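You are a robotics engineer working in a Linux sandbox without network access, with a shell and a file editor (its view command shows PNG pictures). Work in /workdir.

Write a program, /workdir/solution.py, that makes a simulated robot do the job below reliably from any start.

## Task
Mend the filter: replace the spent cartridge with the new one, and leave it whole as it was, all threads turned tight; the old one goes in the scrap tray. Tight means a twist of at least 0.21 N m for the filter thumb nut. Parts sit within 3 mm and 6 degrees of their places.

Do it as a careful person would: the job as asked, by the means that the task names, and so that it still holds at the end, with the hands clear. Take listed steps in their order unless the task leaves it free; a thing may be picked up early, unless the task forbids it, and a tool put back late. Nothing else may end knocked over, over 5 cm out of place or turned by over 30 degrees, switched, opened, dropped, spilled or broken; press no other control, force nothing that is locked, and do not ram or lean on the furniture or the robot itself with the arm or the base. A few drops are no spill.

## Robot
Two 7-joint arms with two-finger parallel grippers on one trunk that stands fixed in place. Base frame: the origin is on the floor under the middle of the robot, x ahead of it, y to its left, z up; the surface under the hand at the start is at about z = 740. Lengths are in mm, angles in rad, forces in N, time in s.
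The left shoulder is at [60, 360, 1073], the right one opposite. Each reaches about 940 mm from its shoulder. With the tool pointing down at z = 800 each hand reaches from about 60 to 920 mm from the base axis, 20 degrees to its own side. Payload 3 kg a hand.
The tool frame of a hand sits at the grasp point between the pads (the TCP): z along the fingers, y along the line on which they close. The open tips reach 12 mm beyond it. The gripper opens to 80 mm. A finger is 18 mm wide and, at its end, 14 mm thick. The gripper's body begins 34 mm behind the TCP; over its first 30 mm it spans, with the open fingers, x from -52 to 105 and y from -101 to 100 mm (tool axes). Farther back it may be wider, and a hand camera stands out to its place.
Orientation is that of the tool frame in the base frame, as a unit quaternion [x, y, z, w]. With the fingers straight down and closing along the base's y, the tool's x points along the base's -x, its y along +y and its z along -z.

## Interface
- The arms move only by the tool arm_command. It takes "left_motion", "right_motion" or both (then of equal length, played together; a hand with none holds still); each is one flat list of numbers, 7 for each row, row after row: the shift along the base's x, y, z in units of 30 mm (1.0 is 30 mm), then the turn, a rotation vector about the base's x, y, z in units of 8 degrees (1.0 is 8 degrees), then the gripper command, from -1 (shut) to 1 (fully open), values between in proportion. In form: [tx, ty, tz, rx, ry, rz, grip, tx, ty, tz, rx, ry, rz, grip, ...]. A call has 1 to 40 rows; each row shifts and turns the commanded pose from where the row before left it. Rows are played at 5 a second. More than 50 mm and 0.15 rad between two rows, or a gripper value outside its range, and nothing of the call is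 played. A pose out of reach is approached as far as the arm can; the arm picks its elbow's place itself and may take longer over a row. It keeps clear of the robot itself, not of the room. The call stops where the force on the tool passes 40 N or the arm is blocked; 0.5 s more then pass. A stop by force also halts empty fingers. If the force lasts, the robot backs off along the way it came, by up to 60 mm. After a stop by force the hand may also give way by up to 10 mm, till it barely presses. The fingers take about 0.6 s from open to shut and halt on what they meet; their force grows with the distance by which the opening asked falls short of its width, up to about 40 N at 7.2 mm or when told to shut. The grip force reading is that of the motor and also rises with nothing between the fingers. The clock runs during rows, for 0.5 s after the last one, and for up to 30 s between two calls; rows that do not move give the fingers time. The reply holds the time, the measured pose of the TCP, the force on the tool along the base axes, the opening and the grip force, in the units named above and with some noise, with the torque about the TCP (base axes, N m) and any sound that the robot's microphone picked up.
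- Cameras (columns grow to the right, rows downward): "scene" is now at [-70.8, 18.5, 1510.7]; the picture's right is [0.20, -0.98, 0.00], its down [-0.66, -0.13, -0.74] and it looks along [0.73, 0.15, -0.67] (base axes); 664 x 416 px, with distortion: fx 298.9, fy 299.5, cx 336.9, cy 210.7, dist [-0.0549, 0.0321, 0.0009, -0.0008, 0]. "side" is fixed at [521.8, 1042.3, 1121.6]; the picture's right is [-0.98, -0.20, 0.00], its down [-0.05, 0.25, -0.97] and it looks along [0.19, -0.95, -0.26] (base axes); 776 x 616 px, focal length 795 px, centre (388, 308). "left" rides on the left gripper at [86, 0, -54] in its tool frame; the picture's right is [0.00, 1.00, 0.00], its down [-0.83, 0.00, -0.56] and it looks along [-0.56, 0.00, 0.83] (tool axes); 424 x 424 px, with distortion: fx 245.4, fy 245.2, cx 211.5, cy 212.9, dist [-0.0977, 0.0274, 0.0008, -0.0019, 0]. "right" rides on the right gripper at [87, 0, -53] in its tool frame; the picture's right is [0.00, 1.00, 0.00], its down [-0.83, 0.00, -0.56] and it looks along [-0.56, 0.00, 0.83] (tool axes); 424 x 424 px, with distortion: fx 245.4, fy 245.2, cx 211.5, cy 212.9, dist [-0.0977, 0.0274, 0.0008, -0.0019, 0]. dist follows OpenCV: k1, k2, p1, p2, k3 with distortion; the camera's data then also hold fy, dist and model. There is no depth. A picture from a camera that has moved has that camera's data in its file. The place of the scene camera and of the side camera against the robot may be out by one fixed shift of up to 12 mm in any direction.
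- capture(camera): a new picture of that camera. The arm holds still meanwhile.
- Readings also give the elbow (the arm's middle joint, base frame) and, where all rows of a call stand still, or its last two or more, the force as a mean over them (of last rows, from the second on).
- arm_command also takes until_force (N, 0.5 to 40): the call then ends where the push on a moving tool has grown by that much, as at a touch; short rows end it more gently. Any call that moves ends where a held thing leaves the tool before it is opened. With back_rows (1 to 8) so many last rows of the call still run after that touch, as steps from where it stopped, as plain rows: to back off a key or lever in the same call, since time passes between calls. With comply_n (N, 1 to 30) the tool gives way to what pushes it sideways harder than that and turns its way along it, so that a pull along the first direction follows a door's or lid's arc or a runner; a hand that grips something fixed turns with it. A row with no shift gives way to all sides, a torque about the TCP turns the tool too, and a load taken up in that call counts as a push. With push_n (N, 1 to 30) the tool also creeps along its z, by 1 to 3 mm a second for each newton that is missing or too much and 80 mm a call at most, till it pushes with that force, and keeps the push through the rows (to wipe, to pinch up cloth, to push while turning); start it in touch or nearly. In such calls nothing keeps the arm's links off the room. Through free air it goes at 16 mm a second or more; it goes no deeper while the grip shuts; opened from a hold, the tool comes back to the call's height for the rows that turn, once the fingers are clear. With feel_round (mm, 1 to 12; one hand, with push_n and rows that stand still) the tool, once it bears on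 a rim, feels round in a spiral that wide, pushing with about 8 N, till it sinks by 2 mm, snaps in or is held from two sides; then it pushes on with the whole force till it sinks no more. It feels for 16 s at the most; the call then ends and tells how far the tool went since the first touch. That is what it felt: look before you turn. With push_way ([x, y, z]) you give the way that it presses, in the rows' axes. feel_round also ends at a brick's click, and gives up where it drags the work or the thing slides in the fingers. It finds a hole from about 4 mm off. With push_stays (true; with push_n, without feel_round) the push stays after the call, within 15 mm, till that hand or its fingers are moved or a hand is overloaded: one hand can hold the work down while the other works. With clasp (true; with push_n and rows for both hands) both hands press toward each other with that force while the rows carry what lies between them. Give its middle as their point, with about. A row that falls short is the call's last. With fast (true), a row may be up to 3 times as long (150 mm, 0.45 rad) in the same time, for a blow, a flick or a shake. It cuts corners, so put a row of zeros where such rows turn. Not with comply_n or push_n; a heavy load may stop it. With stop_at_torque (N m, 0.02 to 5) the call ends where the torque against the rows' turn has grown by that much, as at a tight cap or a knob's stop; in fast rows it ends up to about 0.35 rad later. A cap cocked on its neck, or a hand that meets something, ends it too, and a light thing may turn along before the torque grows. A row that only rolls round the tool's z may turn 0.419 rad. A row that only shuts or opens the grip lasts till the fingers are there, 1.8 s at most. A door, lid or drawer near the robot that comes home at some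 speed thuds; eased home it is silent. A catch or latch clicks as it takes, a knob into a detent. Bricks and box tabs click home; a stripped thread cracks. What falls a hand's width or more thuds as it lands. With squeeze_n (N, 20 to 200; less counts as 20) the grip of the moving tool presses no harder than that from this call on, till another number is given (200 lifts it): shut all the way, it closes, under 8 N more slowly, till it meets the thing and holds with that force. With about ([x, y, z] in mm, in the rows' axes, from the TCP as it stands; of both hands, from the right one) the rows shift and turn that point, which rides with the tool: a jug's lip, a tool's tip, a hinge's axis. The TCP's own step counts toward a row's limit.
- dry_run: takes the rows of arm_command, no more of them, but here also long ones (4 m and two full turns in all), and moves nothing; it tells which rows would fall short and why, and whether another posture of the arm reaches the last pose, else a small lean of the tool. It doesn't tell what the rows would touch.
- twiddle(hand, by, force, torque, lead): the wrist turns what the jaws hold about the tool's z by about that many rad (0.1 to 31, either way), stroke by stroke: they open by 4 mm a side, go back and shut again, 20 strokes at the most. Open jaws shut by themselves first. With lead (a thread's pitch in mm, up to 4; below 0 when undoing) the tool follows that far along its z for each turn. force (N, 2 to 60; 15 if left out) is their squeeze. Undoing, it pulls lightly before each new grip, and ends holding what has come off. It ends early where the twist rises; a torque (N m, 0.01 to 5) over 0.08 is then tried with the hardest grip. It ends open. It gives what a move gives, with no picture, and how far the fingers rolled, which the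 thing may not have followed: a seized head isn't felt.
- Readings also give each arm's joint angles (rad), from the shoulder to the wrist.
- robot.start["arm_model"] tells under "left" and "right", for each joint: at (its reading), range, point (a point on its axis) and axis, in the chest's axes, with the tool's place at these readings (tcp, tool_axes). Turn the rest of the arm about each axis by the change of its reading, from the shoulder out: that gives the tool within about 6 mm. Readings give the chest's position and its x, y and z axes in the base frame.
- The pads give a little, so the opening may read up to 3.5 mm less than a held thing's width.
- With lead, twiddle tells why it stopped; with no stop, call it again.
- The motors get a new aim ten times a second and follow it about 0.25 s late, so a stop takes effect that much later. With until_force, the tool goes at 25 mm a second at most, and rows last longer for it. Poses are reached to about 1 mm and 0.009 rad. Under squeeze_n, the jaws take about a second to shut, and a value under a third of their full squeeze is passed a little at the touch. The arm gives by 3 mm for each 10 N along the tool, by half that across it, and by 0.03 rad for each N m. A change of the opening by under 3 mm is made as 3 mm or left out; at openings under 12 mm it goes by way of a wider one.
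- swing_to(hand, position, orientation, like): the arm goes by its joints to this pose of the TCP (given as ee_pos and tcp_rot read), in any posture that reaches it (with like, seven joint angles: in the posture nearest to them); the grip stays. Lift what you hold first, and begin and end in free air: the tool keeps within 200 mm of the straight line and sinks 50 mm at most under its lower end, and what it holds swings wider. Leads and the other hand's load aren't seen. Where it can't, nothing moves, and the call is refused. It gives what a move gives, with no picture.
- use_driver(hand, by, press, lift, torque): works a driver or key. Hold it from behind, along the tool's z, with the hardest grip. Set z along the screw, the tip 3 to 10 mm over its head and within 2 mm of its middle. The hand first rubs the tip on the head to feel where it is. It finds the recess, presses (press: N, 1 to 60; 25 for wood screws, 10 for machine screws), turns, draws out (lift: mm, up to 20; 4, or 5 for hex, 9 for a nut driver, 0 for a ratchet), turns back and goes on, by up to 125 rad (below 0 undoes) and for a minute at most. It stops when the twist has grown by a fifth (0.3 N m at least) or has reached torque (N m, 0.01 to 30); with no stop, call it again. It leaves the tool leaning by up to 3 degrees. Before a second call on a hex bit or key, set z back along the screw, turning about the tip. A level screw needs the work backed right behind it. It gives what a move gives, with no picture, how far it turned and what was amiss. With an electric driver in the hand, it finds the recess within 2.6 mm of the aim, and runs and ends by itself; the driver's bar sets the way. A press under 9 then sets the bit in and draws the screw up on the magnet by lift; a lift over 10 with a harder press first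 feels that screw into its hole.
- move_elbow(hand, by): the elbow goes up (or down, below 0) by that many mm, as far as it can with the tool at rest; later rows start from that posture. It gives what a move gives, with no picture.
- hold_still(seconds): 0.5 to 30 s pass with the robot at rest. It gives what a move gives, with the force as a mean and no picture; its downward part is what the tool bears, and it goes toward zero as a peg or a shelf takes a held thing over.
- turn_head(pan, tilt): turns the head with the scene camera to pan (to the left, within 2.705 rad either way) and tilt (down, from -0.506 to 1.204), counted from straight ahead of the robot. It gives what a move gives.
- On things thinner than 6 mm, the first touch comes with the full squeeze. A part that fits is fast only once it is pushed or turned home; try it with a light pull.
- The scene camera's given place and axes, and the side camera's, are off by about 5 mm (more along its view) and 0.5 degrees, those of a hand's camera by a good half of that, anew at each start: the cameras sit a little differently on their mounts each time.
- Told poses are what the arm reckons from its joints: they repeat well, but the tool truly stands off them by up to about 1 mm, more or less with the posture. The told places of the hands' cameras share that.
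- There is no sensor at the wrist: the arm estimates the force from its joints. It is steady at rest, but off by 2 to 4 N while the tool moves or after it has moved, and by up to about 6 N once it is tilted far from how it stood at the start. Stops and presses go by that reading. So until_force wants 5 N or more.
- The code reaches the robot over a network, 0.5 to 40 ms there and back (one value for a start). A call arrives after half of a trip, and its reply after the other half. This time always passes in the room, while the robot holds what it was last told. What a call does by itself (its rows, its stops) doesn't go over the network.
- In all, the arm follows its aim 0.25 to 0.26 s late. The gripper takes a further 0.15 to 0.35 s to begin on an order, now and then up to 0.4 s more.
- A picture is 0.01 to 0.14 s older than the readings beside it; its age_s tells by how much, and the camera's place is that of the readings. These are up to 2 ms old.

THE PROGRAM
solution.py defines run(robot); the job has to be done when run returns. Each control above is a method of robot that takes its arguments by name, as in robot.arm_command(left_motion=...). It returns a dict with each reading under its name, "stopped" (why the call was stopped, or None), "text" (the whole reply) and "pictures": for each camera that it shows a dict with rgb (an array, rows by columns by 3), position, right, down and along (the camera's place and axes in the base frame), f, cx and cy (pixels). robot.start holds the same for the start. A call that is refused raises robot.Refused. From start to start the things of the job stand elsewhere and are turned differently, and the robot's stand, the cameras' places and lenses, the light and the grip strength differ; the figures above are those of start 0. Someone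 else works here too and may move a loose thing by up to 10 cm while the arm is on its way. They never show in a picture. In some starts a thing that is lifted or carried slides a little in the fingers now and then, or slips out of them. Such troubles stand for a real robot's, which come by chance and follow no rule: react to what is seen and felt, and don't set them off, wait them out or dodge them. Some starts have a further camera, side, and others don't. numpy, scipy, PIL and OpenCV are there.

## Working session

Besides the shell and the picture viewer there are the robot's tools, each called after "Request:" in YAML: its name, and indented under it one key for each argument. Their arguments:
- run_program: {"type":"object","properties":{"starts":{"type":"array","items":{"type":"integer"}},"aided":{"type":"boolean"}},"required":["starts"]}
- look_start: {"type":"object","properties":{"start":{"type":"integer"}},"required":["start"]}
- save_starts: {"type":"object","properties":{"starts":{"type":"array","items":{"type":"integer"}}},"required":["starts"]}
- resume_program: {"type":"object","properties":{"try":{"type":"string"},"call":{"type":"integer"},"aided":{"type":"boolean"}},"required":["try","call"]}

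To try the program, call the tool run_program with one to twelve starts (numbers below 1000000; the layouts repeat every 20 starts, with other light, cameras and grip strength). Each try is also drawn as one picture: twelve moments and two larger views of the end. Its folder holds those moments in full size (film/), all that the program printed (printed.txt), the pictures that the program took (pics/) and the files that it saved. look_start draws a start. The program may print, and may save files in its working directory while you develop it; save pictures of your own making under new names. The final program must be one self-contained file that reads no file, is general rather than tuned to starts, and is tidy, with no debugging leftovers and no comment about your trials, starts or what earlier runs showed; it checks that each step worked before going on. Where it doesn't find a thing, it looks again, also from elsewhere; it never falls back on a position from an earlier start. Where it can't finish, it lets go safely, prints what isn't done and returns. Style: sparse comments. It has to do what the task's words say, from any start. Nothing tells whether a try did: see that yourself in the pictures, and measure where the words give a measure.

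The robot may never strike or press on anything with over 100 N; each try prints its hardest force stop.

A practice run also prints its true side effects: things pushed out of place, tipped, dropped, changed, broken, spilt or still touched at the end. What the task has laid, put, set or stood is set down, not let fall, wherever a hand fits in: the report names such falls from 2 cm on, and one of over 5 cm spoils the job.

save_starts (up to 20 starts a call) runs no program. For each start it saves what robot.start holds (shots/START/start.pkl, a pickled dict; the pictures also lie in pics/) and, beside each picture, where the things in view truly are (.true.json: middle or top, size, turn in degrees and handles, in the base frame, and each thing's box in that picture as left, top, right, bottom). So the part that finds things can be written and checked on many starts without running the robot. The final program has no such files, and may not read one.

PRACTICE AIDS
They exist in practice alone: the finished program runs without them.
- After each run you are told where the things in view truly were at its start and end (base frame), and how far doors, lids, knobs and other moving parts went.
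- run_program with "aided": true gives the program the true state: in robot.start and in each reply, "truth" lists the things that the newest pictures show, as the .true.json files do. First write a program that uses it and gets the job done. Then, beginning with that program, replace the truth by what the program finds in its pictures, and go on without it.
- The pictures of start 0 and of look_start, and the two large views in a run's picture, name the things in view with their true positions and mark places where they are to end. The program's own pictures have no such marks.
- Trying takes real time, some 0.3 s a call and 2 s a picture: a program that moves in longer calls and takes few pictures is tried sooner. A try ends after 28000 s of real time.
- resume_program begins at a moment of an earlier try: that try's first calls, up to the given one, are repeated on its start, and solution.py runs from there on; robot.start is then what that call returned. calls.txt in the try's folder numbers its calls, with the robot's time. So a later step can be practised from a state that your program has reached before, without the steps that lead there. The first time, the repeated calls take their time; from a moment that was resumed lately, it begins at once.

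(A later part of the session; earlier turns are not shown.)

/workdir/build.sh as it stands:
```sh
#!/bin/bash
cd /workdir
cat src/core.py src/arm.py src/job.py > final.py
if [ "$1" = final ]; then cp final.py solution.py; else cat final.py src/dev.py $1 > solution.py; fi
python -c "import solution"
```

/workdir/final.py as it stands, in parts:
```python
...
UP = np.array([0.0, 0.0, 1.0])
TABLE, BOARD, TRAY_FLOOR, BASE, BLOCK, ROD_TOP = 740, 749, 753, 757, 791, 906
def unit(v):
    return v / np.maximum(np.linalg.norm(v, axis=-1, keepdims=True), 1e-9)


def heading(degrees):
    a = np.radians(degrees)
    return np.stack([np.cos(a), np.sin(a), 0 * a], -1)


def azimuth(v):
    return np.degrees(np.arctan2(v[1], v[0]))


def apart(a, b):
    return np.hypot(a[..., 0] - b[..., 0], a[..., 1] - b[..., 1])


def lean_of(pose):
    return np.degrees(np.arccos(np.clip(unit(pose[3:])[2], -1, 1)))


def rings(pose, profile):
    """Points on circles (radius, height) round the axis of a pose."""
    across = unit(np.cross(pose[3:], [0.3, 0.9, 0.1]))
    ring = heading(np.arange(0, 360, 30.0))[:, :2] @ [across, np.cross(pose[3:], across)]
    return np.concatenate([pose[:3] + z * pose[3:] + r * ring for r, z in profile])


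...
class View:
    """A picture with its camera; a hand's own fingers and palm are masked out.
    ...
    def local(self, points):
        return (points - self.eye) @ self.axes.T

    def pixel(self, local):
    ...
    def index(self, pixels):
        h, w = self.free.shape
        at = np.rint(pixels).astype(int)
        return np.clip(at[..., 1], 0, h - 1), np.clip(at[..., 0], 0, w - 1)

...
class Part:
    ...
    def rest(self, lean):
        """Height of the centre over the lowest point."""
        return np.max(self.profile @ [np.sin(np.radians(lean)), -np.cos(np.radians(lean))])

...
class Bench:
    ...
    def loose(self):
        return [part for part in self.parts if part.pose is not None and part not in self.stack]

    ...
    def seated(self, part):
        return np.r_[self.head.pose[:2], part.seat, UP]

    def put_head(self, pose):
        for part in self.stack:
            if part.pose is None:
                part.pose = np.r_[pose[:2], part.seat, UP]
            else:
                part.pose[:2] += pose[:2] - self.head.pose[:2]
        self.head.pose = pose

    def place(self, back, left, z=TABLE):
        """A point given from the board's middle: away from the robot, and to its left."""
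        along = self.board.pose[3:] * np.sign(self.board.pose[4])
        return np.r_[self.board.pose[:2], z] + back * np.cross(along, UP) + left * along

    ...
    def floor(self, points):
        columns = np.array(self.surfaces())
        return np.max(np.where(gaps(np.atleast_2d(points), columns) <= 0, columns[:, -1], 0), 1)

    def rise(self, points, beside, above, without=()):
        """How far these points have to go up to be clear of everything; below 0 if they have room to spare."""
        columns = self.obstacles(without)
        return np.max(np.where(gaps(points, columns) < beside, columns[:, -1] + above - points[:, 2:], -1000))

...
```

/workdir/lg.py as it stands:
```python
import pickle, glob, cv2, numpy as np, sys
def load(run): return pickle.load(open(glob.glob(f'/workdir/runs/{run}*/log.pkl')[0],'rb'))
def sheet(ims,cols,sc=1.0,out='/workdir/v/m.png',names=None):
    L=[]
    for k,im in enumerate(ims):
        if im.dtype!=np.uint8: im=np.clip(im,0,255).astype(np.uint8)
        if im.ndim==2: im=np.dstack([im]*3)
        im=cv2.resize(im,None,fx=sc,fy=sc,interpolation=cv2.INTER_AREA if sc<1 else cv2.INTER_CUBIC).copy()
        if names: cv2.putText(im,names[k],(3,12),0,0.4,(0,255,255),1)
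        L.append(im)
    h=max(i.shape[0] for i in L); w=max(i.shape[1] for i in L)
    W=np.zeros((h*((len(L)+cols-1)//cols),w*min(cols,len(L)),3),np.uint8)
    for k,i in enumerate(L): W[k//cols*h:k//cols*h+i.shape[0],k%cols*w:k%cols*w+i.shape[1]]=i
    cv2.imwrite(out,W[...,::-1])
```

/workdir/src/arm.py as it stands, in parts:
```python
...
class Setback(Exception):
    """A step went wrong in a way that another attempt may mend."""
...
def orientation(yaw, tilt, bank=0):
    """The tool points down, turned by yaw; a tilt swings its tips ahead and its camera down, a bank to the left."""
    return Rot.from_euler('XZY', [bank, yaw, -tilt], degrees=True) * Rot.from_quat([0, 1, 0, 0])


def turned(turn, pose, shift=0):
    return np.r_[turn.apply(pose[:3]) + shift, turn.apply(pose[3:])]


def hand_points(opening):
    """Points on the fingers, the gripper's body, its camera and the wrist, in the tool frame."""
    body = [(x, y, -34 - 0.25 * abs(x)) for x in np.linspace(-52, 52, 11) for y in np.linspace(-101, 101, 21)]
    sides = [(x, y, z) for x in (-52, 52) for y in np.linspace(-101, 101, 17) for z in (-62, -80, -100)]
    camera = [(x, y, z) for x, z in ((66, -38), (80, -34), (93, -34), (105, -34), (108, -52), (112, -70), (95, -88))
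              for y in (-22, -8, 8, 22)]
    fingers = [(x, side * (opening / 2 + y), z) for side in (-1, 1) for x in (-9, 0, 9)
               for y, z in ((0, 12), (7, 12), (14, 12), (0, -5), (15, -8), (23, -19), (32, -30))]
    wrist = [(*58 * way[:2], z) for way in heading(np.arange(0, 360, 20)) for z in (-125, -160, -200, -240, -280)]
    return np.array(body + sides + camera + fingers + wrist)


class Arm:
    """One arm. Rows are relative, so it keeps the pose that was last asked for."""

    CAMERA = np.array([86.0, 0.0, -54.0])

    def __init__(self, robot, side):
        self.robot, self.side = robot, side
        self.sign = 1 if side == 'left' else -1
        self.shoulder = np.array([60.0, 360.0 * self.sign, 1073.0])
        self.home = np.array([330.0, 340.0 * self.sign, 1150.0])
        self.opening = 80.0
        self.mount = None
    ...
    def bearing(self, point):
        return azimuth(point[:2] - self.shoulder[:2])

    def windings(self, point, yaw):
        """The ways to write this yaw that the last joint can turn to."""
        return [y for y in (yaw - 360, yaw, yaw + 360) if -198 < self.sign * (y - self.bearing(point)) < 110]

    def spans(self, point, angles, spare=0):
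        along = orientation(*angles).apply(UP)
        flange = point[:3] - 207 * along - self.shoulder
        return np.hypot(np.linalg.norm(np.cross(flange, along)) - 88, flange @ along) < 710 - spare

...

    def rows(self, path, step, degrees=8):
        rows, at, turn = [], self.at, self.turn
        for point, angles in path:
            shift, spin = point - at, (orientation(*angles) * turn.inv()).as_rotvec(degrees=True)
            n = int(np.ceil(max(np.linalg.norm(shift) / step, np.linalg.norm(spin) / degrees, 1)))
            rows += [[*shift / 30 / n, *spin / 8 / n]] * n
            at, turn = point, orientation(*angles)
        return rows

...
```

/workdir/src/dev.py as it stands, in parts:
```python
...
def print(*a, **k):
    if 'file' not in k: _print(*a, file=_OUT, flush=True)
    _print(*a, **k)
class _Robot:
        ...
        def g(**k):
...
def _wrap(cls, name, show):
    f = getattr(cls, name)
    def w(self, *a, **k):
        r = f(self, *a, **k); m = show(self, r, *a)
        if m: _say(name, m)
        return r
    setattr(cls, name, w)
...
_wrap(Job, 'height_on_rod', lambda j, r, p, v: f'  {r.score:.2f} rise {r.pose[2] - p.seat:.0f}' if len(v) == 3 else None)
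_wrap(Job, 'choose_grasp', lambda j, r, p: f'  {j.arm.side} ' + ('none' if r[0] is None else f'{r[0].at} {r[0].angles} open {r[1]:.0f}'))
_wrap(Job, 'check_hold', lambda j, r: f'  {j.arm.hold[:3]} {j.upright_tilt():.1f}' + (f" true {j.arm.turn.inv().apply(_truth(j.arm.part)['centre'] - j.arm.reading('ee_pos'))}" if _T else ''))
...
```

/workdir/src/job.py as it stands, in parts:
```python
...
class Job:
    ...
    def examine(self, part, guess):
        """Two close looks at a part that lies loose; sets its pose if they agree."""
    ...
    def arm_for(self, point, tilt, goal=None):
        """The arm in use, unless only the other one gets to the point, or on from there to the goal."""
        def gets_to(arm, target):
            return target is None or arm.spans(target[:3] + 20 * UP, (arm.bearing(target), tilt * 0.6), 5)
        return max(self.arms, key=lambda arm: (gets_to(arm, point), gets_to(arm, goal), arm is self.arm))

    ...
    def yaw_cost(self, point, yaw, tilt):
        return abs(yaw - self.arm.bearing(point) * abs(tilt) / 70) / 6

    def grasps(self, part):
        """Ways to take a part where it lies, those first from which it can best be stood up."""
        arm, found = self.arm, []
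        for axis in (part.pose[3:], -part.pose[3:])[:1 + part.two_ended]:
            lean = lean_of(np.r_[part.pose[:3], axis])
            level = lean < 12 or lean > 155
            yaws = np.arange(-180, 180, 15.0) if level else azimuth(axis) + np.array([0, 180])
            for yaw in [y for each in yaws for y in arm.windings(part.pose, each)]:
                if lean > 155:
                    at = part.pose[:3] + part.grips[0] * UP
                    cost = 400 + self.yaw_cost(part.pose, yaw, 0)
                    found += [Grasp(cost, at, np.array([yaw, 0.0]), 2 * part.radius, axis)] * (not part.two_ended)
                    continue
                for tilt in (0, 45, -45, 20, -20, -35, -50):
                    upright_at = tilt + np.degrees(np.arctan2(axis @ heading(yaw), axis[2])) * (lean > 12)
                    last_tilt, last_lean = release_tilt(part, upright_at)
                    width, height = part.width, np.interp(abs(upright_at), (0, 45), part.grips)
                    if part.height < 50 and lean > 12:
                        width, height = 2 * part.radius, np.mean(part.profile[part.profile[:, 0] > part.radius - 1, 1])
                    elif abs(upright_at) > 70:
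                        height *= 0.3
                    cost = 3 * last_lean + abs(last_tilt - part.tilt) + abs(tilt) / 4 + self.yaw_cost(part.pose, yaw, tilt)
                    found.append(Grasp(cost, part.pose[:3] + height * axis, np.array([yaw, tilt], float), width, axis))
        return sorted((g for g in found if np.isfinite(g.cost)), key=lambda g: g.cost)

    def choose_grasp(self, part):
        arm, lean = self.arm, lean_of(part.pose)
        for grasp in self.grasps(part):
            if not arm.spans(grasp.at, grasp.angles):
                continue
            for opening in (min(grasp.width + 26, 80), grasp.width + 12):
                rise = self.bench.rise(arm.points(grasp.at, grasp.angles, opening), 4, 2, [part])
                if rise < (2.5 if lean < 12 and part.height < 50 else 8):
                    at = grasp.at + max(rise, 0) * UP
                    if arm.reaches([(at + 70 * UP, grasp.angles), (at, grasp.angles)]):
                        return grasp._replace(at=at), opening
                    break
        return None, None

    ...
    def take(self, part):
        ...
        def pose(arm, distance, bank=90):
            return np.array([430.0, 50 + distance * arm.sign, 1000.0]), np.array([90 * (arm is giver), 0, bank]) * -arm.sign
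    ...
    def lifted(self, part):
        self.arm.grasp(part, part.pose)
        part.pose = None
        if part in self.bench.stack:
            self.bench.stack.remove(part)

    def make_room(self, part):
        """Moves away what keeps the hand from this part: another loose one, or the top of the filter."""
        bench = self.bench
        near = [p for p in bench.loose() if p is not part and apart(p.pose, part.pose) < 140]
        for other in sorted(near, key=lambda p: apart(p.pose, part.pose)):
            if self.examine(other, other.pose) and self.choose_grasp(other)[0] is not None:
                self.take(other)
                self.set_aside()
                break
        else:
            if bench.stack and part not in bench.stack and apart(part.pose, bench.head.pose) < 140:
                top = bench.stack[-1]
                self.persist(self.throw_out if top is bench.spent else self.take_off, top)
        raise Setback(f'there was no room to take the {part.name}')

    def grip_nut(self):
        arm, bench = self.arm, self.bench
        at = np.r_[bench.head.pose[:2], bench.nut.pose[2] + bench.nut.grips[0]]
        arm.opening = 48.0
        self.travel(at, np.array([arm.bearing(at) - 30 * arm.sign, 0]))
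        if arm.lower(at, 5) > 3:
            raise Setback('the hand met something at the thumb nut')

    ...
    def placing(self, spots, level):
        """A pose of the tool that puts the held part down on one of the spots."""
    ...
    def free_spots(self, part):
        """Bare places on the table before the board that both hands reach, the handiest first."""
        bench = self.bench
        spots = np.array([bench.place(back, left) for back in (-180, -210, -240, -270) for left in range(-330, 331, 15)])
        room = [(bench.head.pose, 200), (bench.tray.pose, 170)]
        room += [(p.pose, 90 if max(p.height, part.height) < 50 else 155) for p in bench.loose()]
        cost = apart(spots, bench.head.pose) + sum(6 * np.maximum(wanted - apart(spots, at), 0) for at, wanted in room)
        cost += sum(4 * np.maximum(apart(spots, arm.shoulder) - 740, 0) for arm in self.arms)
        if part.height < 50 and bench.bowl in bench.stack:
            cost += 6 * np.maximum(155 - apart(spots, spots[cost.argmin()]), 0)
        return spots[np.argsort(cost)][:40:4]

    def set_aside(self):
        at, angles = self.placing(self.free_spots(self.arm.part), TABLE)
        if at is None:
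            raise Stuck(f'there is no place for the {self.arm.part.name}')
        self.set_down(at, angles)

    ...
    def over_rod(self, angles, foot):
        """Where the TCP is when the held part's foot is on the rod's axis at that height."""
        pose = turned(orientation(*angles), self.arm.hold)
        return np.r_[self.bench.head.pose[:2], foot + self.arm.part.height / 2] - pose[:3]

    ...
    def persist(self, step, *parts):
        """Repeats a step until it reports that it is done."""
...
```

View /workdir/runs/027_start19/film.png

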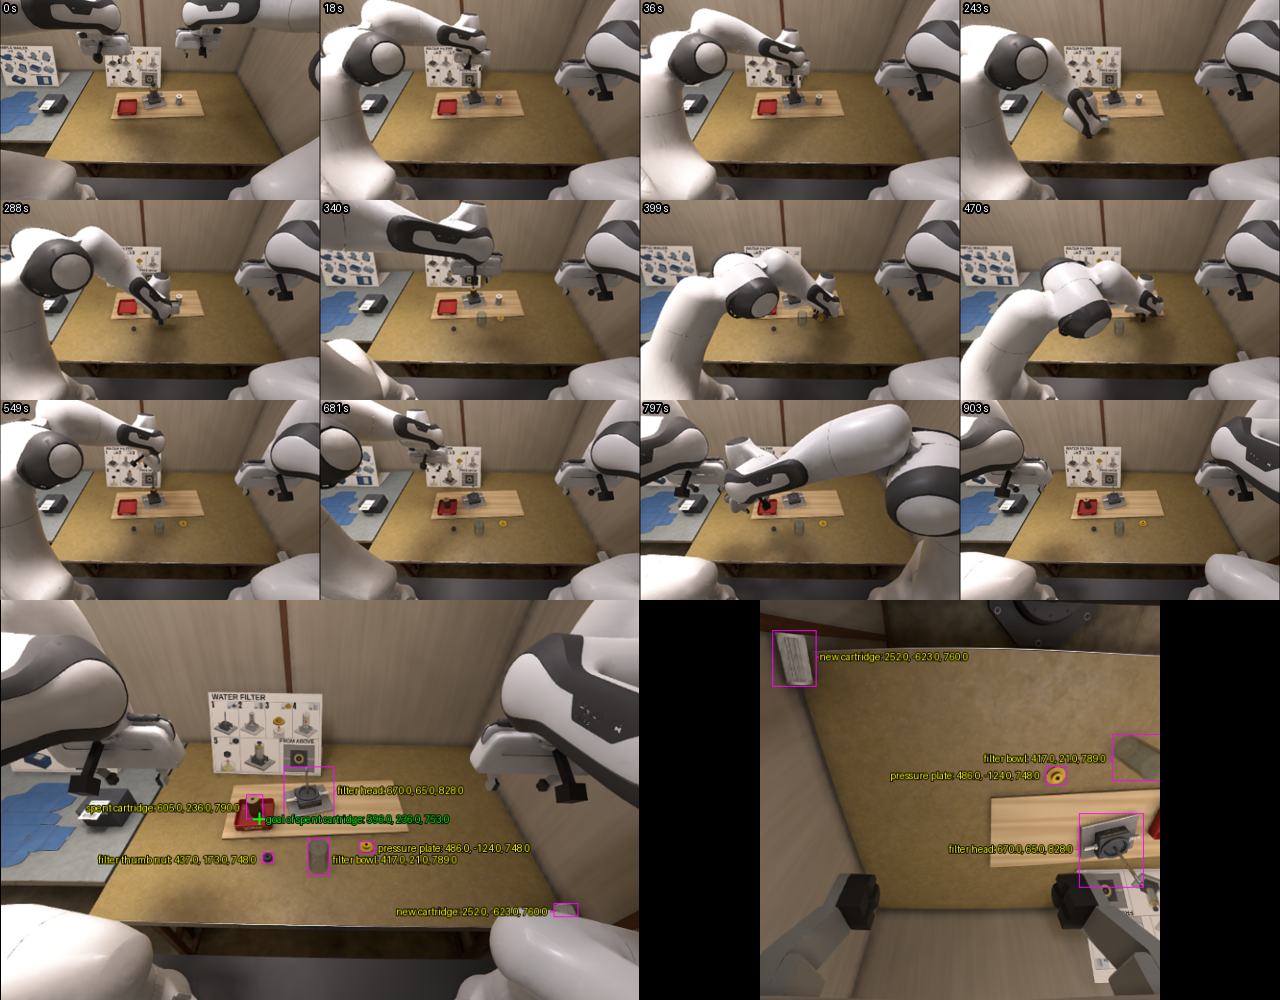

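```bash
cd /workdir && cat > fk.py <<'E'
import pickle, numpy as np
from scipy.spatial.transform import Rotation as Rot
np.set_printoptions(precision=1,suppress=True,linewidth=200)
M=pickle.load(open('/workdir/shots/0/start.pkl','rb'))['arm_model']
def fk(side,q):
    m=M[side]; P=np.array(m['point']+[m['tcp']],float); A=np.array(m['axis'],float)
    for i in range(7):
        R=Rot.from_rotvec(A[i]*(q[i]-m['at'][i])); P[i+1:]=R.apply(P[i+1:]-P[i])+P[i]
        if i<6: A[i+1:]=R.apply(A[i+1:])
    return P+[0,0,1073],A
if __name__=='__main__':
    for c,n,d in pickle.load(open('/workdir/runs/027_start19/mov.pkl','rb')):
        if any(abs(c-t)<1.2 for t in (331,356,380,407,408)):
            p,q,e,f,w=d['left']; P,A=fk('left',q); print(round(c),np.array(p),np.round(q,2),'j6',P[5],'ax6',A[5].round(2).tolist(),'ax5',A[4].round(2).tolist(),'j7',P[6])
E
python fk.py; grep -h -B3 -A4 "slipped out" runs/0{12,13,16,18,21,27}*/dev.txt 2>/dev/null | grep "left the tool\|slipped\|examine" | grep -v INJ | cut -c1-190 | sed 's/stop: arm_command stopped in//; s/the held thing left the tool; the commanded pose is now the measured one//' | head -60
```

```text
331 [ 645.  -104.1  857.7] [ 1.   0.8 -0.5  1.8 -0.6 -0.3  0.9] j6 [523.2  49.6 967.9] ax6 [0.79, 0.22, 0.57] ax5 [-0.6, 0.1, 0.79] j7 [584.3 -68.4 928.9]
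356 [ 645.4 -103.4  858.1] [ 1.   0.8 -0.4  1.8 -0.5 -0.3  0.8] j6 [511.   46.1 959. ] ax6 [0.79, 0.38, 0.49] ax5 [-0.56, 0.12, 0.82] j7 [584.5 -67.2 928.2]
380 [ 644.7 -102.9  856.9] [ 1.   0.8 -0.4  1.9 -0.3 -0.3  0.6] j6 [498.1  38.9 952.3] ax6 [0.76, 0.52, 0.39] ax5 [-0.53, 0.14, 0.84] j7 [583.5 -67.4 927.8]
408 [ 645.6 -103.8  809.9] [ 0.9  0.9 -0.3  1.8 -0.1 -0.3  0.4] j6 [485.4  26.5 899.1] ax6 [0.7, 0.67, 0.27] ax5 [-0.46, 0.13, 0.88] j7 [583.9 -69.1 880.4]
[   290]    row 19 (left hand):  [457.6, -44.4, 783.9] [0.6, -1.0, -0.3] []
Setback: the pressure plate slipped out
[   307] examine #20 True pressure plate [457.  -44.1 748. ] lean 0 az 0 err [-1.  -0.1  0. ] true tilt 0
[   545]    row 4 (left hand):  [429.1, -42.9, 777.3] [1.1, 0.6, 1.3] []
Setback: the pressure plate slipped out
[   559] examine #63 True pressure plate [446.1 -71.9 748. ] lean 0 az 0 err [-0.9  0.1  0. ] true tilt 0
[   230]    row 21 (right hand):  [533.3, -172.0, 782.6] [2.3, 2.0, 0.0] []
Setback: the thumb nut slipped out
[   249] examine #14 True thumb nut [ 553.7 -153.3  757. ] lean 0 az 0 err [1.7 1.7 0. ] true tilt 0
[   259] examine_rod #17 True bowl [676.1 -31.3 839.5] lean 0 az 0 err [ 1.1  1.7 -0.5] true tilt 0 head [676.1 -31.3]
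Setback: the thumb nut slipped out
[   247] examine #14 True thumb nut [633.8 119.7 757. ] lean 0 az 0 err [-0.2 -0.3  0. ] true tilt 0
Setback: the bowl slipped out
[   309] examine #22 False bowl: none
Setback: the pressure plate slipped out
[   437] examine #33 True pressure plate [470.6 175.3 748. ] lean 0 az 0 err [-0.4  0.3  0. ] true tilt 0
Setback: the spent cartridge slipped out
[   477] examine #44 False spent cartridge: none
Setback: the thumb nut slipped out
[   261] examine #21 False thumb nut: none
Setback: the thumb nut slipped out
[   232] examine #14 True thumb nut [413.2  30.  748. ] lean 0 az 0 err [-1.8 -0.   0. ] true tilt 0
Setback: the bowl slipped out
[   275] examine #21 True bowl [431.6  11.8 769. ] lean 90 az 77 err [-0.4  0.8  0. ] true tilt 90
Setback: the pressure plate slipped out
[   394] examine #45 False pressure plate: none
Setback: the thumb nut slipped out
[   247] examine_rod #14 False thumb nut: none head [689.4 -85.5]
[   507]    row 6 (right hand):  [652.3, 5.0, 921.9] [-2.8, 2.4, 2.7] []
Setback: the spent cartridge slipped out
[   520] examine_rod #43 True spent cartridge [652.6   5.  828.5] lean 0 az 0 err [ 0.6 -0.   0.5] true tilt 0 head [652.6   5. ]
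[   306]    row 14 (left hand):  [501.6, -136.6, 796.4] [-0.9, 1.0, -0.1] []
Setback: the pressure plate slipped out
[   323] examine #22 True pressure plate [ 522.1 -112.1  754.1] lean 15 az -179 err [-0.9 -0.1  0.1] true tilt 17
[   411]    row 6 (left hand):  [568.9, -169.9, 834.5] [1.8, 0.1, -1.5] []
Setback: the new cartridge slipped out
[   428] examine #47 True pressure plate [ 518.2 -107.1  753.2] lean 13 az -176 err [-0.8 -0.1  0.2] true tilt 15
[   283]    row 5 (left hand):  [639.3, 54.8, 940.5] [-0.1, -0.1, -0.2] []
Setback: the bowl slipped out
[   308] examine_rod #18 True bowl [639.6  54.2 839.5] lean 0 az 0 err [ 0.6  1.2 -0.5] true tilt 0 head [639.6  54.2]
[   526] examine #55 True bowl [441.8  85.5 788.5] lean 0 az 0 err [ 1.8 -0.5 -0.5] true tilt 0
[   534]    row 5 (left hand):  [515.7, 73.9, 913.9] [0.3, 0.2, 1.4] []
Setback: the bowl slipped out
[   545] examine #60 True bowl [474.   76.9 788.5] lean 0 az 0 err [ 1.  -0.1 -0.5] true tilt 0
[   552]    row 3 (left hand):  [473.9, 77.2, 861.0] [1.6, 1.9, -0.4] []
Setback: the bowl slipped out
[   564] examine #65 True bowl [473.2  86.7 788.5] lean 0 az 0 err [ 1.2 -0.3 -0.5] true tilt 0
```

```bash
cd /workdir && python - <<'E'
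s=open('src/arm.py').read()
a=s.index("    def spans(self"); b=s.index("    def rows(self")
s=s[:a]+'''    def wrist(self, at, angles):
        """Where the last joint but one is at this pose of the tool."""
        along = orientation(*angles).apply(UP)
        flange = at[:3] - 207 * along
        return flange + 88 * unit(np.cross(np.cross(along, self.shoulder - flange), along))

    def spans(self, at, angles, spare=0):
        return np.linalg.norm(self.wrist(at, angles) - self.shoulder) < 710 - spare

    def points(self, at, angles, opening=None, loaded=True):
        points = hand_points(self.opening if opening is None else opening)
        if loaded and self.part:
            points = np.r_[points, self.part.points(self.hold)]
        return np.r_[orientation(*angles).apply(points) + at, HOUSING + self.wrist(at, angles)]

'''+s[b:]
s=s.replace('''

class Arm:
''','''

HOUSING = np.array([(x, y, -np.sqrt(100 ** 2 - x * x - y * y))
                    for x in range(-98, 99, 14) for y in range(-98, 99, 14) if np.hypot(x, y) < 100])


class Arm:
''')
s=s.replace("the gripper's body, its camera and the wrist, in","the gripper's body, its camera and its stem, in").replace("    wrist = [(*58","    stem = [(*58").replace("fingers + wrist)","fingers + stem)")
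open('src/arm.py','w').write(s)
s=open('src/job.py').read()
s=s.replace("if part.height < 50 and lean > 12:\n","if part.height < 50 and lean > 12 and abs(upright_at) > 25:\n")
s=s.replace('''    def choose_grasp(self, part):
''','''    def choose_grasp(self, part, *without):
''').replace("opening), 4, 2, [part])","opening), 4, 2, [part, *without])")
a=s.index("        near = [p for p in bench.loose() if p is not part and apart"); b=s.index("    def grip_nut(self)")
s=s[:a]+'''        near = [p for p in bench.loose() if p is not part and apart(p.pose, part.pose) < 320]
        blocking = [p for p in near if self.choose_grasp(part, p)[0]]
        if not blocking and self.choose_grasp(part, *near)[0]:
            blocking = near
        for other in sorted(blocking, key=lambda p: apart(p.pose, part.pose)):
            if self.examine(other, other.pose) and self.choose_grasp(other)[0]:
                self.take(other)
                self.set_aside()
                break
        else:
            if bench.stack and part not in bench.stack and self.choose_grasp(part, *bench.stack)[0]:
                top = bench.stack[-1]
                self.persist(self.throw_out if top is bench.spent else self.take_off, top)
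        raise Setback(f'there was no room to take the {part.name}')

'''+s[b:]
old=s[s.index("        cost = apart(spots, bench.head.pose) + sum("):s.index("        return spots[np.argsort(cost)]")]
s=s.replace(old,'''        if part.height > 50:
            visits = [t.pose for t in (bench.tray, bench.new) if t.pose is not None and t not in bench.stack]
            room += [(self.arm.wrist(at, (0.6 * self.arm.bearing(at), 45)), 125) for at in visits]
        elif bench.bowl in bench.stack:
            room.append((self.free_spots(bench.bowl)[0], 155))
        cost = apart(spots, bench.head.pose) + sum(6 * np.maximum(wanted - apart(spots, at), 0) for at, wanted in room)
        cost += sum(4 * np.maximum(apart(spots, arm.shoulder) - 740, 0) for arm in self.arms)
''')
open('src/job.py','w').write(s)
s=open('src/dev.py').read()
s=s.replace("_wrap(Job, 'choose_grasp', lambda j, r, p:","_wrap(Job, 'choose_grasp', lambda j, r, p, *w:")
open('src/dev.py','w').write(s)
E
./build.sh; sed -n 1,60p t26.py; cat > t38.py <<'E'
import sys; sys.path.insert(0,'/workdir')
from final import *
import final, pickle, json, glob
np.set_printoptions(precision=1,suppress=True,linewidth=200)
class R:
    Refused=Exception
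    def __init__(s,k): s.start=pickle.load(open(f'shots/{k}/start.pkl','rb'))
final.Arm.reaches=lambda s,p: all(s.spans(*x) for x in p)
def setup(k):
    j=Job(R(k)); T={}
    for f in glob.glob(f'shots/{k}/pics/*.true.json'):
        d=json.load(open(f)); d=d if isinstance(d,list) else d.get('things',d)
        for t in d: T[t['name']]=t
    return j,T
if __name__=='__main__':
    j,T=setup(0); print(T)
E
python t38.py | cut -c1-1500
```

```text
from t24 import *
S=[('016_start13',[37,38,39,40,41,47,48,49,50,51,54,55,56,64,65,66,71,72,73,74,79]),('013_start10',[21,22,23,24,36]),('013_start12',[24,25,26,27]),('013_start8',[21,22,23,39,44,47]),('016_start15',range(9,60,4))]
for run,idx in S:
    L=load(run); out=[]
    for i in idx:
        e=L[i]; c=np.array(e['all']['spent cartridge']['centre'])
        B=bench_of(e); B.spent.pose=None; v=view_of(e); px=v.pixel(v.local(c)); vis=c[2]<800 and 20<px[0]<404 and 20<px[1]<270
        M=B.search(B.spent,v); t=best([m for m in M if np.linalg.norm(m.pose[:3]-c)<15]); f=best([m for m in M if apart(m.pose,c)>30])
        out.append(f"{i}{e['tag'][0]}{'' if vis else '-'} {t.score:.2f}/{f.score:.2f}"+(f'@{f.pose[:3].round()}' if f.score>0.45 else ''))
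    print(run,' | '.join(out))
{'filter head': {'name': 'filter head', 'centre': [711.0, 113.0, 828.0], 'size': [150.0, 130.0, 157.0], 'yaw': -67.0, 'tilt': 0, 'foot_top_z': [749.0, 906.0], 'box': [86, 203, 184, 269]}, 'new cartridge': {'name': 'new cartridge', 'centre': [637.0, -82.0, 786.0], 'size': [42.0, 42.0, 75.0], 'yaw': -92.0, 'tilt': 0, 'foot_top_z': [749.0, 824.0], 'box': [-8, 198, 42, 242]}, 'pressure plate': {'name': 'pressure plate', 'centre': [711.0, 113.0, 874.0], 'size': [44.0, 44.0, 16.0], 'yaw': -67.0, 'tilt': 0, 'foot_top_z': [866.0, 882.0], 'box': [125, 278, 133, 294]}, 'filter bowl': {'name': 'filter bowl', 'centre': [711.0, 113.0, 840.0], 'size': [58.0, 58.0, 97.0], 'yaw': -67.0, 'tilt': 0, 'foot_top_z': [791.0, 888.0], 'box': [104, 244, 147, 304]}, 'filter thumb nut': {'name': 'filter thumb nut', 'centre': [711.0, 113.0, 896.0], 'size': [29.0, 29.0, 16.0], 'yaw': -67.0, 'tilt': 0, 'foot_top_z': [888.0, 904.0]}, 'spent cartridge': {'name': 'spent cartridge', 'centre': [711.0, 113.0, 828.0], 'size': [42.0, 42.0, 75.0], 'yaw': -67.0, 'tilt': 0, 'foot_top_z': [791.0, 866.0], 'box': [110, 246, 142, 285]}, 'scrap': {'name': 'scrap', 'top': [639.0, 322.0, 753.0], 'size': [114.0, 114.0], 'yaw': -85.0}, 'scrap tray': {'name': 'scrap tray', 'centre': [639.0, 322.0, 764.0], 'size': [120.0, 120.0, 30.0], 'yaw': -85.0, 'tilt': 0, 'foot_top_z': [749.0, 779.0], 'box': [208, 180, 282, 247]}, 'filter parts board': {'name': 'filter parts board', 'centre': [697.0, 126.0, 744.0], 'size': [600.0, 250.0, 
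```

```bash
cd /workdir && cat >> t38.py <<'E'
def scene(k):
    j,T=setup(k); b=j.bench
    P=lambda n,z,dy=0: np.r_[T[n]['centre'][:2],z,heading(T[n]['yaw']+dy)]
    b.tray.pose=P('scrap tray',749); 
    if 'filter parts board' in T: b.board.pose=P('filter parts board',740)
    else:
        w=b.tray.pose[3:]*np.sign(b.tray.pose[4]); b.board.pose=np.r_[b.tray.pose[:2]-200*w[:2]+41*np.cross(w,UP)[:2],740,w]
    b.head.pose=P('filter head',749); b.put_head(b.head.pose); b.new.pose=np.r_[T['new cartridge']['centre'][:2],786.5,UP]
    j.arm=min(j.arms,key=j.stretch); return j
def put(j,at,ang): j.arm.at,j.arm.angles,j.arm.turn=at,np.array(ang,float),orientation(*ang)
def pick(j,p,goal=None):
    j.arm=j.arm_for(p.pose,p.tilt,goal); g,o=j.choose_grasp(p)
    if g is None: return 'NONE'
    put(j,g.at,g.angles); j.lifted(p); return f'{j.arm.side[0]}{g.angles.astype(int).tolist()}'
def drop(j,spots,level):
    at,ang=j.placing(spots,level); p=j.arm.part
    if at is None: return 'NONE'
    put(j,at,ang); p.pose=turned(j.arm.turn,j.arm.hold,at); j.arm.part=None; return f'{p.pose[:2].astype(int).tolist()}'+(f'{ang.astype(int).tolist()}' if ang[1]>5 else '')
E
sed -i 's/^if __name__.*$//; s/^    j,T=setup(0); print(T)$//' t38.py
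cat > t39.py <<'E'
from t38 import *
for k in range(20):
    j=scene(k); b=j.bench; s=f'{k:2d} '
    for p in (b.nut,b.bowl,b.plate): r=pick(j,p); s+=drop(j,j.free_spots(p),TABLE)+' '
    s+='| spent '+pick(j,b.spent,b.tray.pose)+drop(j,[b.tray.pose[:3]],TRAY_FLOOR)
    s+=' | new '+pick(j,b.new,b.seated(b.new))
    arm=j.arm
    for yaw in sorted(np.arange(-90, 91, 15.0), key=lambda y: j.yaw_cost(b.head.pose, y, 45)):
        low=j.over_rod((yaw,45),791); r=b.rise(arm.points(low,(yaw,45),62,False),2,0)
        if r<3 and arm.spans(low,(yaw,45)): s+=f' fit {yaw:.0f} {r:.0f}'; break
    arm.part=None; b.new.pose=b.seated(b.new); b.stack=[b.new]
    for p in (b.plate,b.bowl,b.nut): s+=' '+pick(j,p); j.arm.part=None
    print(s)
E
python t39.py
```

```text
 0 [498, -11] [513, 155] [476, -104] | spent l[-15, 45][639, 322][0, 45] | new l[-30, 45] fit -15 -0 l[0, 0] l[0, 0] l[0, 0]
 1 [410, -17] [473, 131] [378, -106] | spent l[-15, 45][614, 239][-15, 45] | new l[-30, 45] fit -15 -5 l[0, 0] l[0, 0] l[0, 0]
 2 [445, -71] [448, 123] [443, -161] | spent l[-15, 45][590, 231][-15, 45] | new l[-30, 45] fit -15 -7 l[0, 0] l[0, 0] l[0, 0]
 3 [432, -4] [470, 158] [397, -92] | spent l[-15, 45][644, 245][0, 45] | new l[-30, 45] fit -15 -6 l[0, 0] l[0, 0] l[0, 0]
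 4 [469, 9] [430, 172] [473, -80] | spent l[-15, 45][595, 292][0, 45] | new l[-30, 45] fit -15 -2 l[0, 0] l[0, 0] l[0, 0]
 5 [463, 1] [544, 142] [470, -88] | spent l[-15, 45][675, 261][0, 45] | new l[-30, 45] fit -15 -2 l[0, 0] l[0, 0] l[0, 0]
 6 [502, 81] [499, -83] [473, 171] | spent r[15, 45][643, 174][30, 45] | new r[15, 45] fit 15 -6 r[0, 0] r[0, 0] r[0, 0]
 7 [423, -66] [444, 127] [414, -156] | spent l[-15, 45][619, 174][-15, 45] | new l[-30, 45] fit -15 -7 l[0, 0] l[0, 0] l[0, 0]
 8 [498, -65] [476, 101] [493, -155] | spent l[-15, 45][653, 232][-15, 45] | new l[-30, 45] fit -15 -6 l[0, 0] l[0, 0] l[0, 0]
 9 [374, 1] [421, 155] [429, -280] | spent r[15, 45][591, 160][30, 45] | new r[15, 45] fit 15 -7 r[0, 0] r[0, 0] r[0, 0]
10 [474, -72] [470, 95] [464, 248] | spent l[-15, 45][664, 237][0, 45] | new l[-30, 45] fit -15 -7 l[0, 0] l[0, 0] l[0, 0]
11 [550, -27] [527, 152] [547, -117] | spent l[-15, 45][700, 257][0, 45] | new l[-30, 45] fit -15 -2 l[0, 0] l[0, 0] l[0, 0]
12 [396, -42] [435, 120] [445, -270] | spent r[15, 45][607, 117][30, 45] | new r[15, 45] fit 15 -7 r[0, 0] r[0, 0] r[0, 0]
13 [558, -13] [564, 150] [469, 19] | spent l[-15, 45][708, 286][0, 45] | new l[-30, 45] fit -15 -1 l[0, 0] l[0, 0] l[0, 0]
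14 [405, -12] [465, -162] [435, 92] | spent r[15, 45][604, 203][30, 45] | new r[0, 45] fit 15 -7 r[0, 0] r[0, 0] r[0, 0]
15 [459, 60] [456, -119] [431, 150] | spent r[15, 45][602, 153][30, 45] | new r[15, 45] fit 15 -7 r[0, 0] r[0, 0] r[0, 0]
16 [505, 22] [484, -143] [416, 3] | spent r[15, 45][639, 140][30, 45] | new r[15, 45] fit 15 -2 r[0, 0] r[0, 0] r[0, 0]
17 [405, 33] [502, 163] [400, -56] | spent l[-15, 45][649, 311][0, 45] | new l[-30, 45] fit -15 -1 l[0, 0] l[0, 0] l[0, 0]
18 [452, 67] [469, -96] [412, 153] | spent r[15, 45][581, 176][30, 45] | new r[0, 45] fit 15 -7 r[0, 0] r[0, 0] r[0, 0]
19 [474, -18] [432, 144] [480, -107] | spent l[-15, 45][596, 236][-15, 45] | new l[-30, 45] fit -15 -7 l[0, 0] l[0, 0] l[0, 0]
```

```bash
cd /workdir && cat > t40.py <<'E'
from t38 import *
rng=np.random.default_rng(0); fails=[]; N={}
for it in range(500):
    k=it%20; j=scene(k); b=j.bench; b.new.pose=None
    p=b.parts[it//20%5]; b.stack={b.nut:[b.spent,b.plate,b.bowl],b.bowl:[b.spent,b.plate],b.plate:[b.spent],b.spent:[],b.new:[]}[p]
    for q in b.parts:
        if q not in b.stack: q.pose=None
    while True:
        xy=b.head.pose[:3]+heading(rng.uniform(0,360))*rng.uniform(50,220)
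        lean=rng.choice([0,180] if p.height<50 else [0,90,90,90]); ax=heading(rng.uniform(0,360))*np.sin(np.radians(lean))+UP*np.cos(np.radians(lean))
        fl=b.floor(xy)[0]; pose=np.r_[xy[:2],fl+p.rest(lean),ax]
        if 0<fl<780 and b.rise(p.points(pose),0.01,0,[p])<0.5 and b.rise(rings(pose,[(p.radius,0)]),0.01,0,[p])<0.5: break
    p.pose=pose; j.arm=j.arm_for(pose,p.tilt); g,o=j.choose_grasp(p); r=0
    if g is None:
        r=1; j.arm=[a for a in j.arms if a is not j.arm][0]
        if j.choose_grasp(p)[0] is None:
            r=2
            if j.choose_grasp(p,*b.stack)[0] is None: r=3
    N.setdefault(p.name,[0,0,0,0])[r]+=1
    if r:
        w=b.board.pose[3:]*np.sign(b.board.pose[4]); d=pose[:3]-b.head.pose[:3]; e=pose[:3]-b.board.pose[:3]
        fails.append((p.name,r,int(lean),int(d@np.cross(w,UP)),int(d@w),'bd',int(e@np.cross(w,UP)),int(e@w),int(azimuth(ax)),int(fl)))
print(N)
for f in sorted(fails): print(*f)
E
time python t40.py | head -90
```

```text
{'thumb nut': [75, 1, 2, 22], 'bowl': [75, 1, 2, 22], 'pressure plate': [76, 2, 3, 19], 'spent cartridge': [80, 1, 0, 19], 'new cartridge': [81, 0, 0, 19]}
bowl 1 90 70 -97 bd 43 -71 -114 749
bowl 2 90 -94 -30 bd -97 -32 -65 749
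bowl 2 90 47 -109 bd 34 -92 -177 749
bowl 3 90 -124 76 bd -111 97 127 749
bowl 3 90 -84 -40 bd -122 -32 87 749
bowl 3 90 -72 -40 bd -98 -14 -84 757
bowl 3 90 -61 147 bd -40 171 -60 753
bowl 3 90 -42 -74 bd -7 -55 142 757
bowl 3 90 -40 -116 bd -51 -92 -3 749
bowl 3 90 -23 181 bd -26 179 104 753
bowl 3 90 -11 216 bd -15 247 -99 753
bowl 3 90 32 123 bd 45 129 -100 749
bowl 3 90 34 -70 bd 61 -70 52 757
bowl 3 90 43 -112 bd 70 -112 3 749
bowl 3 90 47 -61 bd 20 -35 -173 757
bowl 3 90 48 62 bd 46 35 -56 757
bowl 3 90 71 151 bd 83 136 -86 749
bowl 3 90 76 -112 bd 81 -93 161 749
bowl 3 90 83 64 bd 79 95 131 749
bowl 3 90 86 118 bd 82 108 -58 749
bowl 3 90 92 81 bd 53 63 -71 749
bowl 3 90 102 -94 bd 97 -104 113 749
bowl 3 90 111 -163 bd 107 -131 121 749
bowl 3 90 122 -123 bd 119 -125 128 749
bowl 3 90 124 77 bd 86 85 42 749
new cartridge 3 0 62 33 bd 104 50 0 757
new cartridge 3 90 -68 -43 bd -73 -11 106 749
new cartridge 3 90 -49 102 bd -36 108 177 749
new cartridge 3 90 -31 -63 bd -18 -57 178 757
new cartridge 3 90 53 149 bd 80 148 69 749
new cartridge 3 90 67 -77 bd 88 -53 61 749
new cartridge 3 90 69 -122 bd 105 -104 -42 749
new cartridge 3 90 69 103 bd 82 124 -149 749
new cartridge 3 90 73 -26 bd 86 -40 109 757
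new cartridge 3 90 73 117 bd 100 117 79 749
new cartridge 3 90 83 175 bd 70 193 120 749
new cartridge 3 90 88 117 bd 76 141 -52 749
new cartridge 3 90 92 55 bd 89 87 67 749
new cartridge 3 90 95 -85 bd 92 -86 -88 749
new cartridge 3 90 99 80 bd 112 101 -79 749
new cartridge 3 90 107 -7 bd 103 23 129 749
new cartridge 3 90 109 -41 bd 122 -55 140 749
new cartridge 3 90 109 33 bd 82 59 48 749
new cartridge 3 90 141 46 bd 103 54 -122 749
pressure plate 1 0 98 -107 bd 87 -83 0 749
pressure plate 1 180 66 79 bd 71 98 -102 749
pressure plate 2 0 31 -68 bd -6 -60 0 757
pressure plate 2 0 72 34 bd 91 51 0 757
pressure plate 2 180 -58 -50 bd -16 -33 -154 757
pressure plate 3 0 45 -68 bd 80 -49 0 757
pressure plate 3 0 105 160 bd 102 158 0 749
pressure plate 3 0 117 93 bd 112 125 0 749
pressure plate 3 0 120 50 bd 117 48 0 749
pressure plate 3 180 -67 151 bd -54 172 -121 753
pressure plate 3 180 37 -71 bd 50 -65 64 757
pressure plate 3 180 40 -138 bd 52 -133 -159 749
pressure plate 3 180 61 -7 bd 103 10 -4 757
pressure plate 3 180 64 -105 bd 76 -119 -37 749
pressure plate 3 180 71 61 bd 66 51 -75 757
pressure plate 3 180 78 24 bd 119 41 32 749
pressure plate 3 180 80 43 bd 92 29 -57 749
pressure plate 3 180 85 169 bd 120 187 -21 749
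pressure plate 3 180 89 32 bd 77 56 14 749
pressure plate 3 180 90 11 bd 87 42 -32 749
pressure plate 3 180 94 9 bd 107 -4 -105 749
pressure plate 3 180 100 140 bd 98 112 54 749
pressure plate 3 180 103 134 bd 116 155 -69 749
pressure plate 3 180 155 92 bd 118 100 44 749
spent cartridge 1 90 83 -103 bd 56 -77 171 749
spent cartridge 3 0 65 -10 bd 63 -37 0 757
spent cartridge 3 0 86 -45 bd 74 -21 0 749
spent cartridge 3 0 92 -63 bd 111 -46 0 749
spent cartridge 3 0 175 -121 bd 187 -116 0 740
spent cartridge 3 90 -95 104 bd -122 130 106 749
spent cartridge 3 90 -41 65 bd -21 90 -153 757
spent cartridge 3 90 -39 127 bd -66 152 32 753
spent cartridge 3 90 -11 102 bd 1 108 -178 749
spent cartridge 3 90 43 94 bd 30 112 167 749
spent cartridge 3 90 53 207 bd 59 226 123 749
spent cartridge 3 90 66 -96 bd 62 -65 99 749
spent cartridge 3 90 69 111 bd 83 132 110 749
spent cartridge 3 90 80 181 bd 75 171 135 749
spent cartridge 3 90 95 -37 bd 92 -6 -87 749
spent cartridge 3 90 104 5 bd 116 9 -3 749
spent cartridge 3 90 115 -48 bd 120 -28 -81 749
spent cartridge 3 90 125 -95 bd 87 -86 128 749
spent cartridge 3 90 127 136 bd 123 134 87 749
spent cartridge 3 90 137 78 bd 98 60 -57 749
thumb nut 1 0 96 -156 bd 84 -132 0 749
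real	0m18.553s
user	0m18.283s
sys	0m0.258s
```

```bash
cd /workdir && cat > t41.py <<'E'
from t38 import *
import pickle
rng=np.random.default_rng(0); C=[]
def free(j,p,at,ang,opening,without,lim):
    return j.arm.spans(at,ang) and j.bench.rise(j.arm.points(at,ang,opening),4,2,[p,*without])<lim
def wide(j,p,yaws,shifts,tilts,banks=(0,)):
    b=j.bench; pose=p.pose; lean=lean_of(pose)
    for j.arm in j.arms:
        if 10<lean<170:
            for dy in yaws:
              for yaw in [y for e in (0,180) for y in j.arm.windings(pose,azimuth(pose[3:])+e+dy)]:
                for t in tilts:
                    for s in shifts:
                      for bk in banks:
                        if free(j,p,pose[:3]+s*p.height*pose[3:],(yaw,t,bk),min(p.width+12+abs(dy)*0.5,80),b.stack,8): return True
        else:
            for yaw in [y for e in np.arange(-180,180,15) for y in j.arm.windings(pose,e)]:
                for t in tilts:
                    if free(j,p,pose[:3]+p.grips[abs(t)>30]*UP,(yaw,t),(2*p.radius if lean>90 else p.width)+12,b.stack,2.5 if p.height<50 else 8): return True
    return False
def shove(j,p):
    b=j.bench; pose=p.pose.copy(); pts=np.r_[p.points(pose),rings(pose,[(p.radius,0)])]; ok=False
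    for a in range(0,360,30):
        d=heading(a); back=-np.min((pts-pose[:3])@d)+18
        for L in (40,80,120):
            if max(b.rise(pts+s*d,0.01,0,[p]) for s in np.arange(0,L+1,10))>0.5: break
            p.pose=pose+np.r_[L*d,0,0,0]; g=any(j.choose_grasp(p,*b.stack)[0] for j.arm in j.arms); p.pose=pose
            if not g: continue
            for j.arm in j.arms:
              for t in (0,20,-20,45,-45,60):
                for yaw in [y for e in np.arange(-180,180,30) for y in j.arm.windings(pose,e)]:
                    at=pose[:3]-back*d; at[2]=pose[2]+8*(p.height<50)
                    if all(free(j,p,at+s*d,(yaw,t),0,b.stack,2) for s in np.arange(0,L+9,20)): return True
    return False
R=[]
for it in range(400):
    k=it%20; j=scene(k); b=j.bench; b.new.pose=None
    p=b.parts[it//20%5]; b.stack={b.nut:[b.spent,b.plate,b.bowl],b.bowl:[b.spent,b.plate],b.plate:[b.spent],b.spent:[],b.new:[]}[p]
    for q in b.parts:
        if q not in b.stack: q.pose=None
    while True:
        xy=b.head.pose[:3]+heading(rng.uniform(0,360))*rng.uniform(50,220)
        lean=rng.choice([0,180] if p.height<50 else [0,90,90,90]); ax=heading(rng.uniform(0,360))*np.sin(np.radians(lean))+UP*np.cos(np.radians(lean))
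        fl=b.floor(xy)[0]; pose=np.r_[xy[:2],fl+p.rest(lean),ax]
        if 0<fl<780 and b.rise(np.r_[p.points(pose),rings(pose,[(p.radius,z*p.height) for z in (-.3,-.15,0,.15,.3)])],2,0,[p])<0.5: break
    p.pose=pose
    if any(j.choose_grasp(p,*b.stack)[0] for j.arm in j.arms): continue
    T=(0,45,-45,20,-20,-35,-50); T2=T+(60,-60,35,10,-10)
    R.append([p.height>50,1,wide(j,p,[0],[0],T2),wide(j,p,[0],[-.35,0,.35],T2),wide(j,p,[0,20,-20],[-.35,0,.35],T2),wide(j,p,[0,20,-20],[-.35,0,.35],T2,(0,20,-20)),shove(j,p)])
R=np.array(R,int)
for t in (0,1): r=R[R[:,0]==t]; print(t,r[:,1:].sum(0),'either',(r[:,4]|r[:,6]).sum())
E
time python t41.py
```

```text
0 [30  3  3  3  3  2] either 3
1 [43  1  8 22 22  6] either 22
real	1m46.275s
user	1m45.685s
sys	0m0.153s
```

```bash
cd /workdir && cat > t42.py <<'E'
from t38 import *
from lg import sheet
ims=[]
for k in range(20):
    j=scene(k); b=j.bench; P=j.robot.start['pictures']
    if 'side' not in P: continue
    v=View(P['side']); im=np.ascontiguousarray(P['side']['rgb']).copy()
    for left in (-60,300):
        for back,z0,z1,c in ((155,740,880,(255,0,0)),(200,880,1010,(255,0,0)),(125,740,749,(0,255,0))):
            a=v.pixel(v.local(np.array([b.place(back,left,z0),b.place(back,left,z1)]))); cv2.line(im,tuple(a[0].astype(int)),tuple(a[1].astype(int)),c,1)
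    c=v.pixel(v.local(b.place(120,150,850))).astype(int); x0=np.clip(c[0]-220,0,776-440); y0=np.clip(c[1]-220,0,616-440)
    ims.append(im[y0:y0+440,x0:x0+440]); print(k,v.eye)
    if len(ims)==6: break
sheet(ims,3,1)
E
python t42.py
```

```text
0 [ 521.8 1042.3 1121.6]
1 [ 367.3  915.7 1080.2]
2 [-315.1 1448.  1313.7]
3 [ 494.4  987.1 1260.7]
4 [ 228.8 1243.2 1183.4]
5 [ 248.7 1230.2 1303.8]
```

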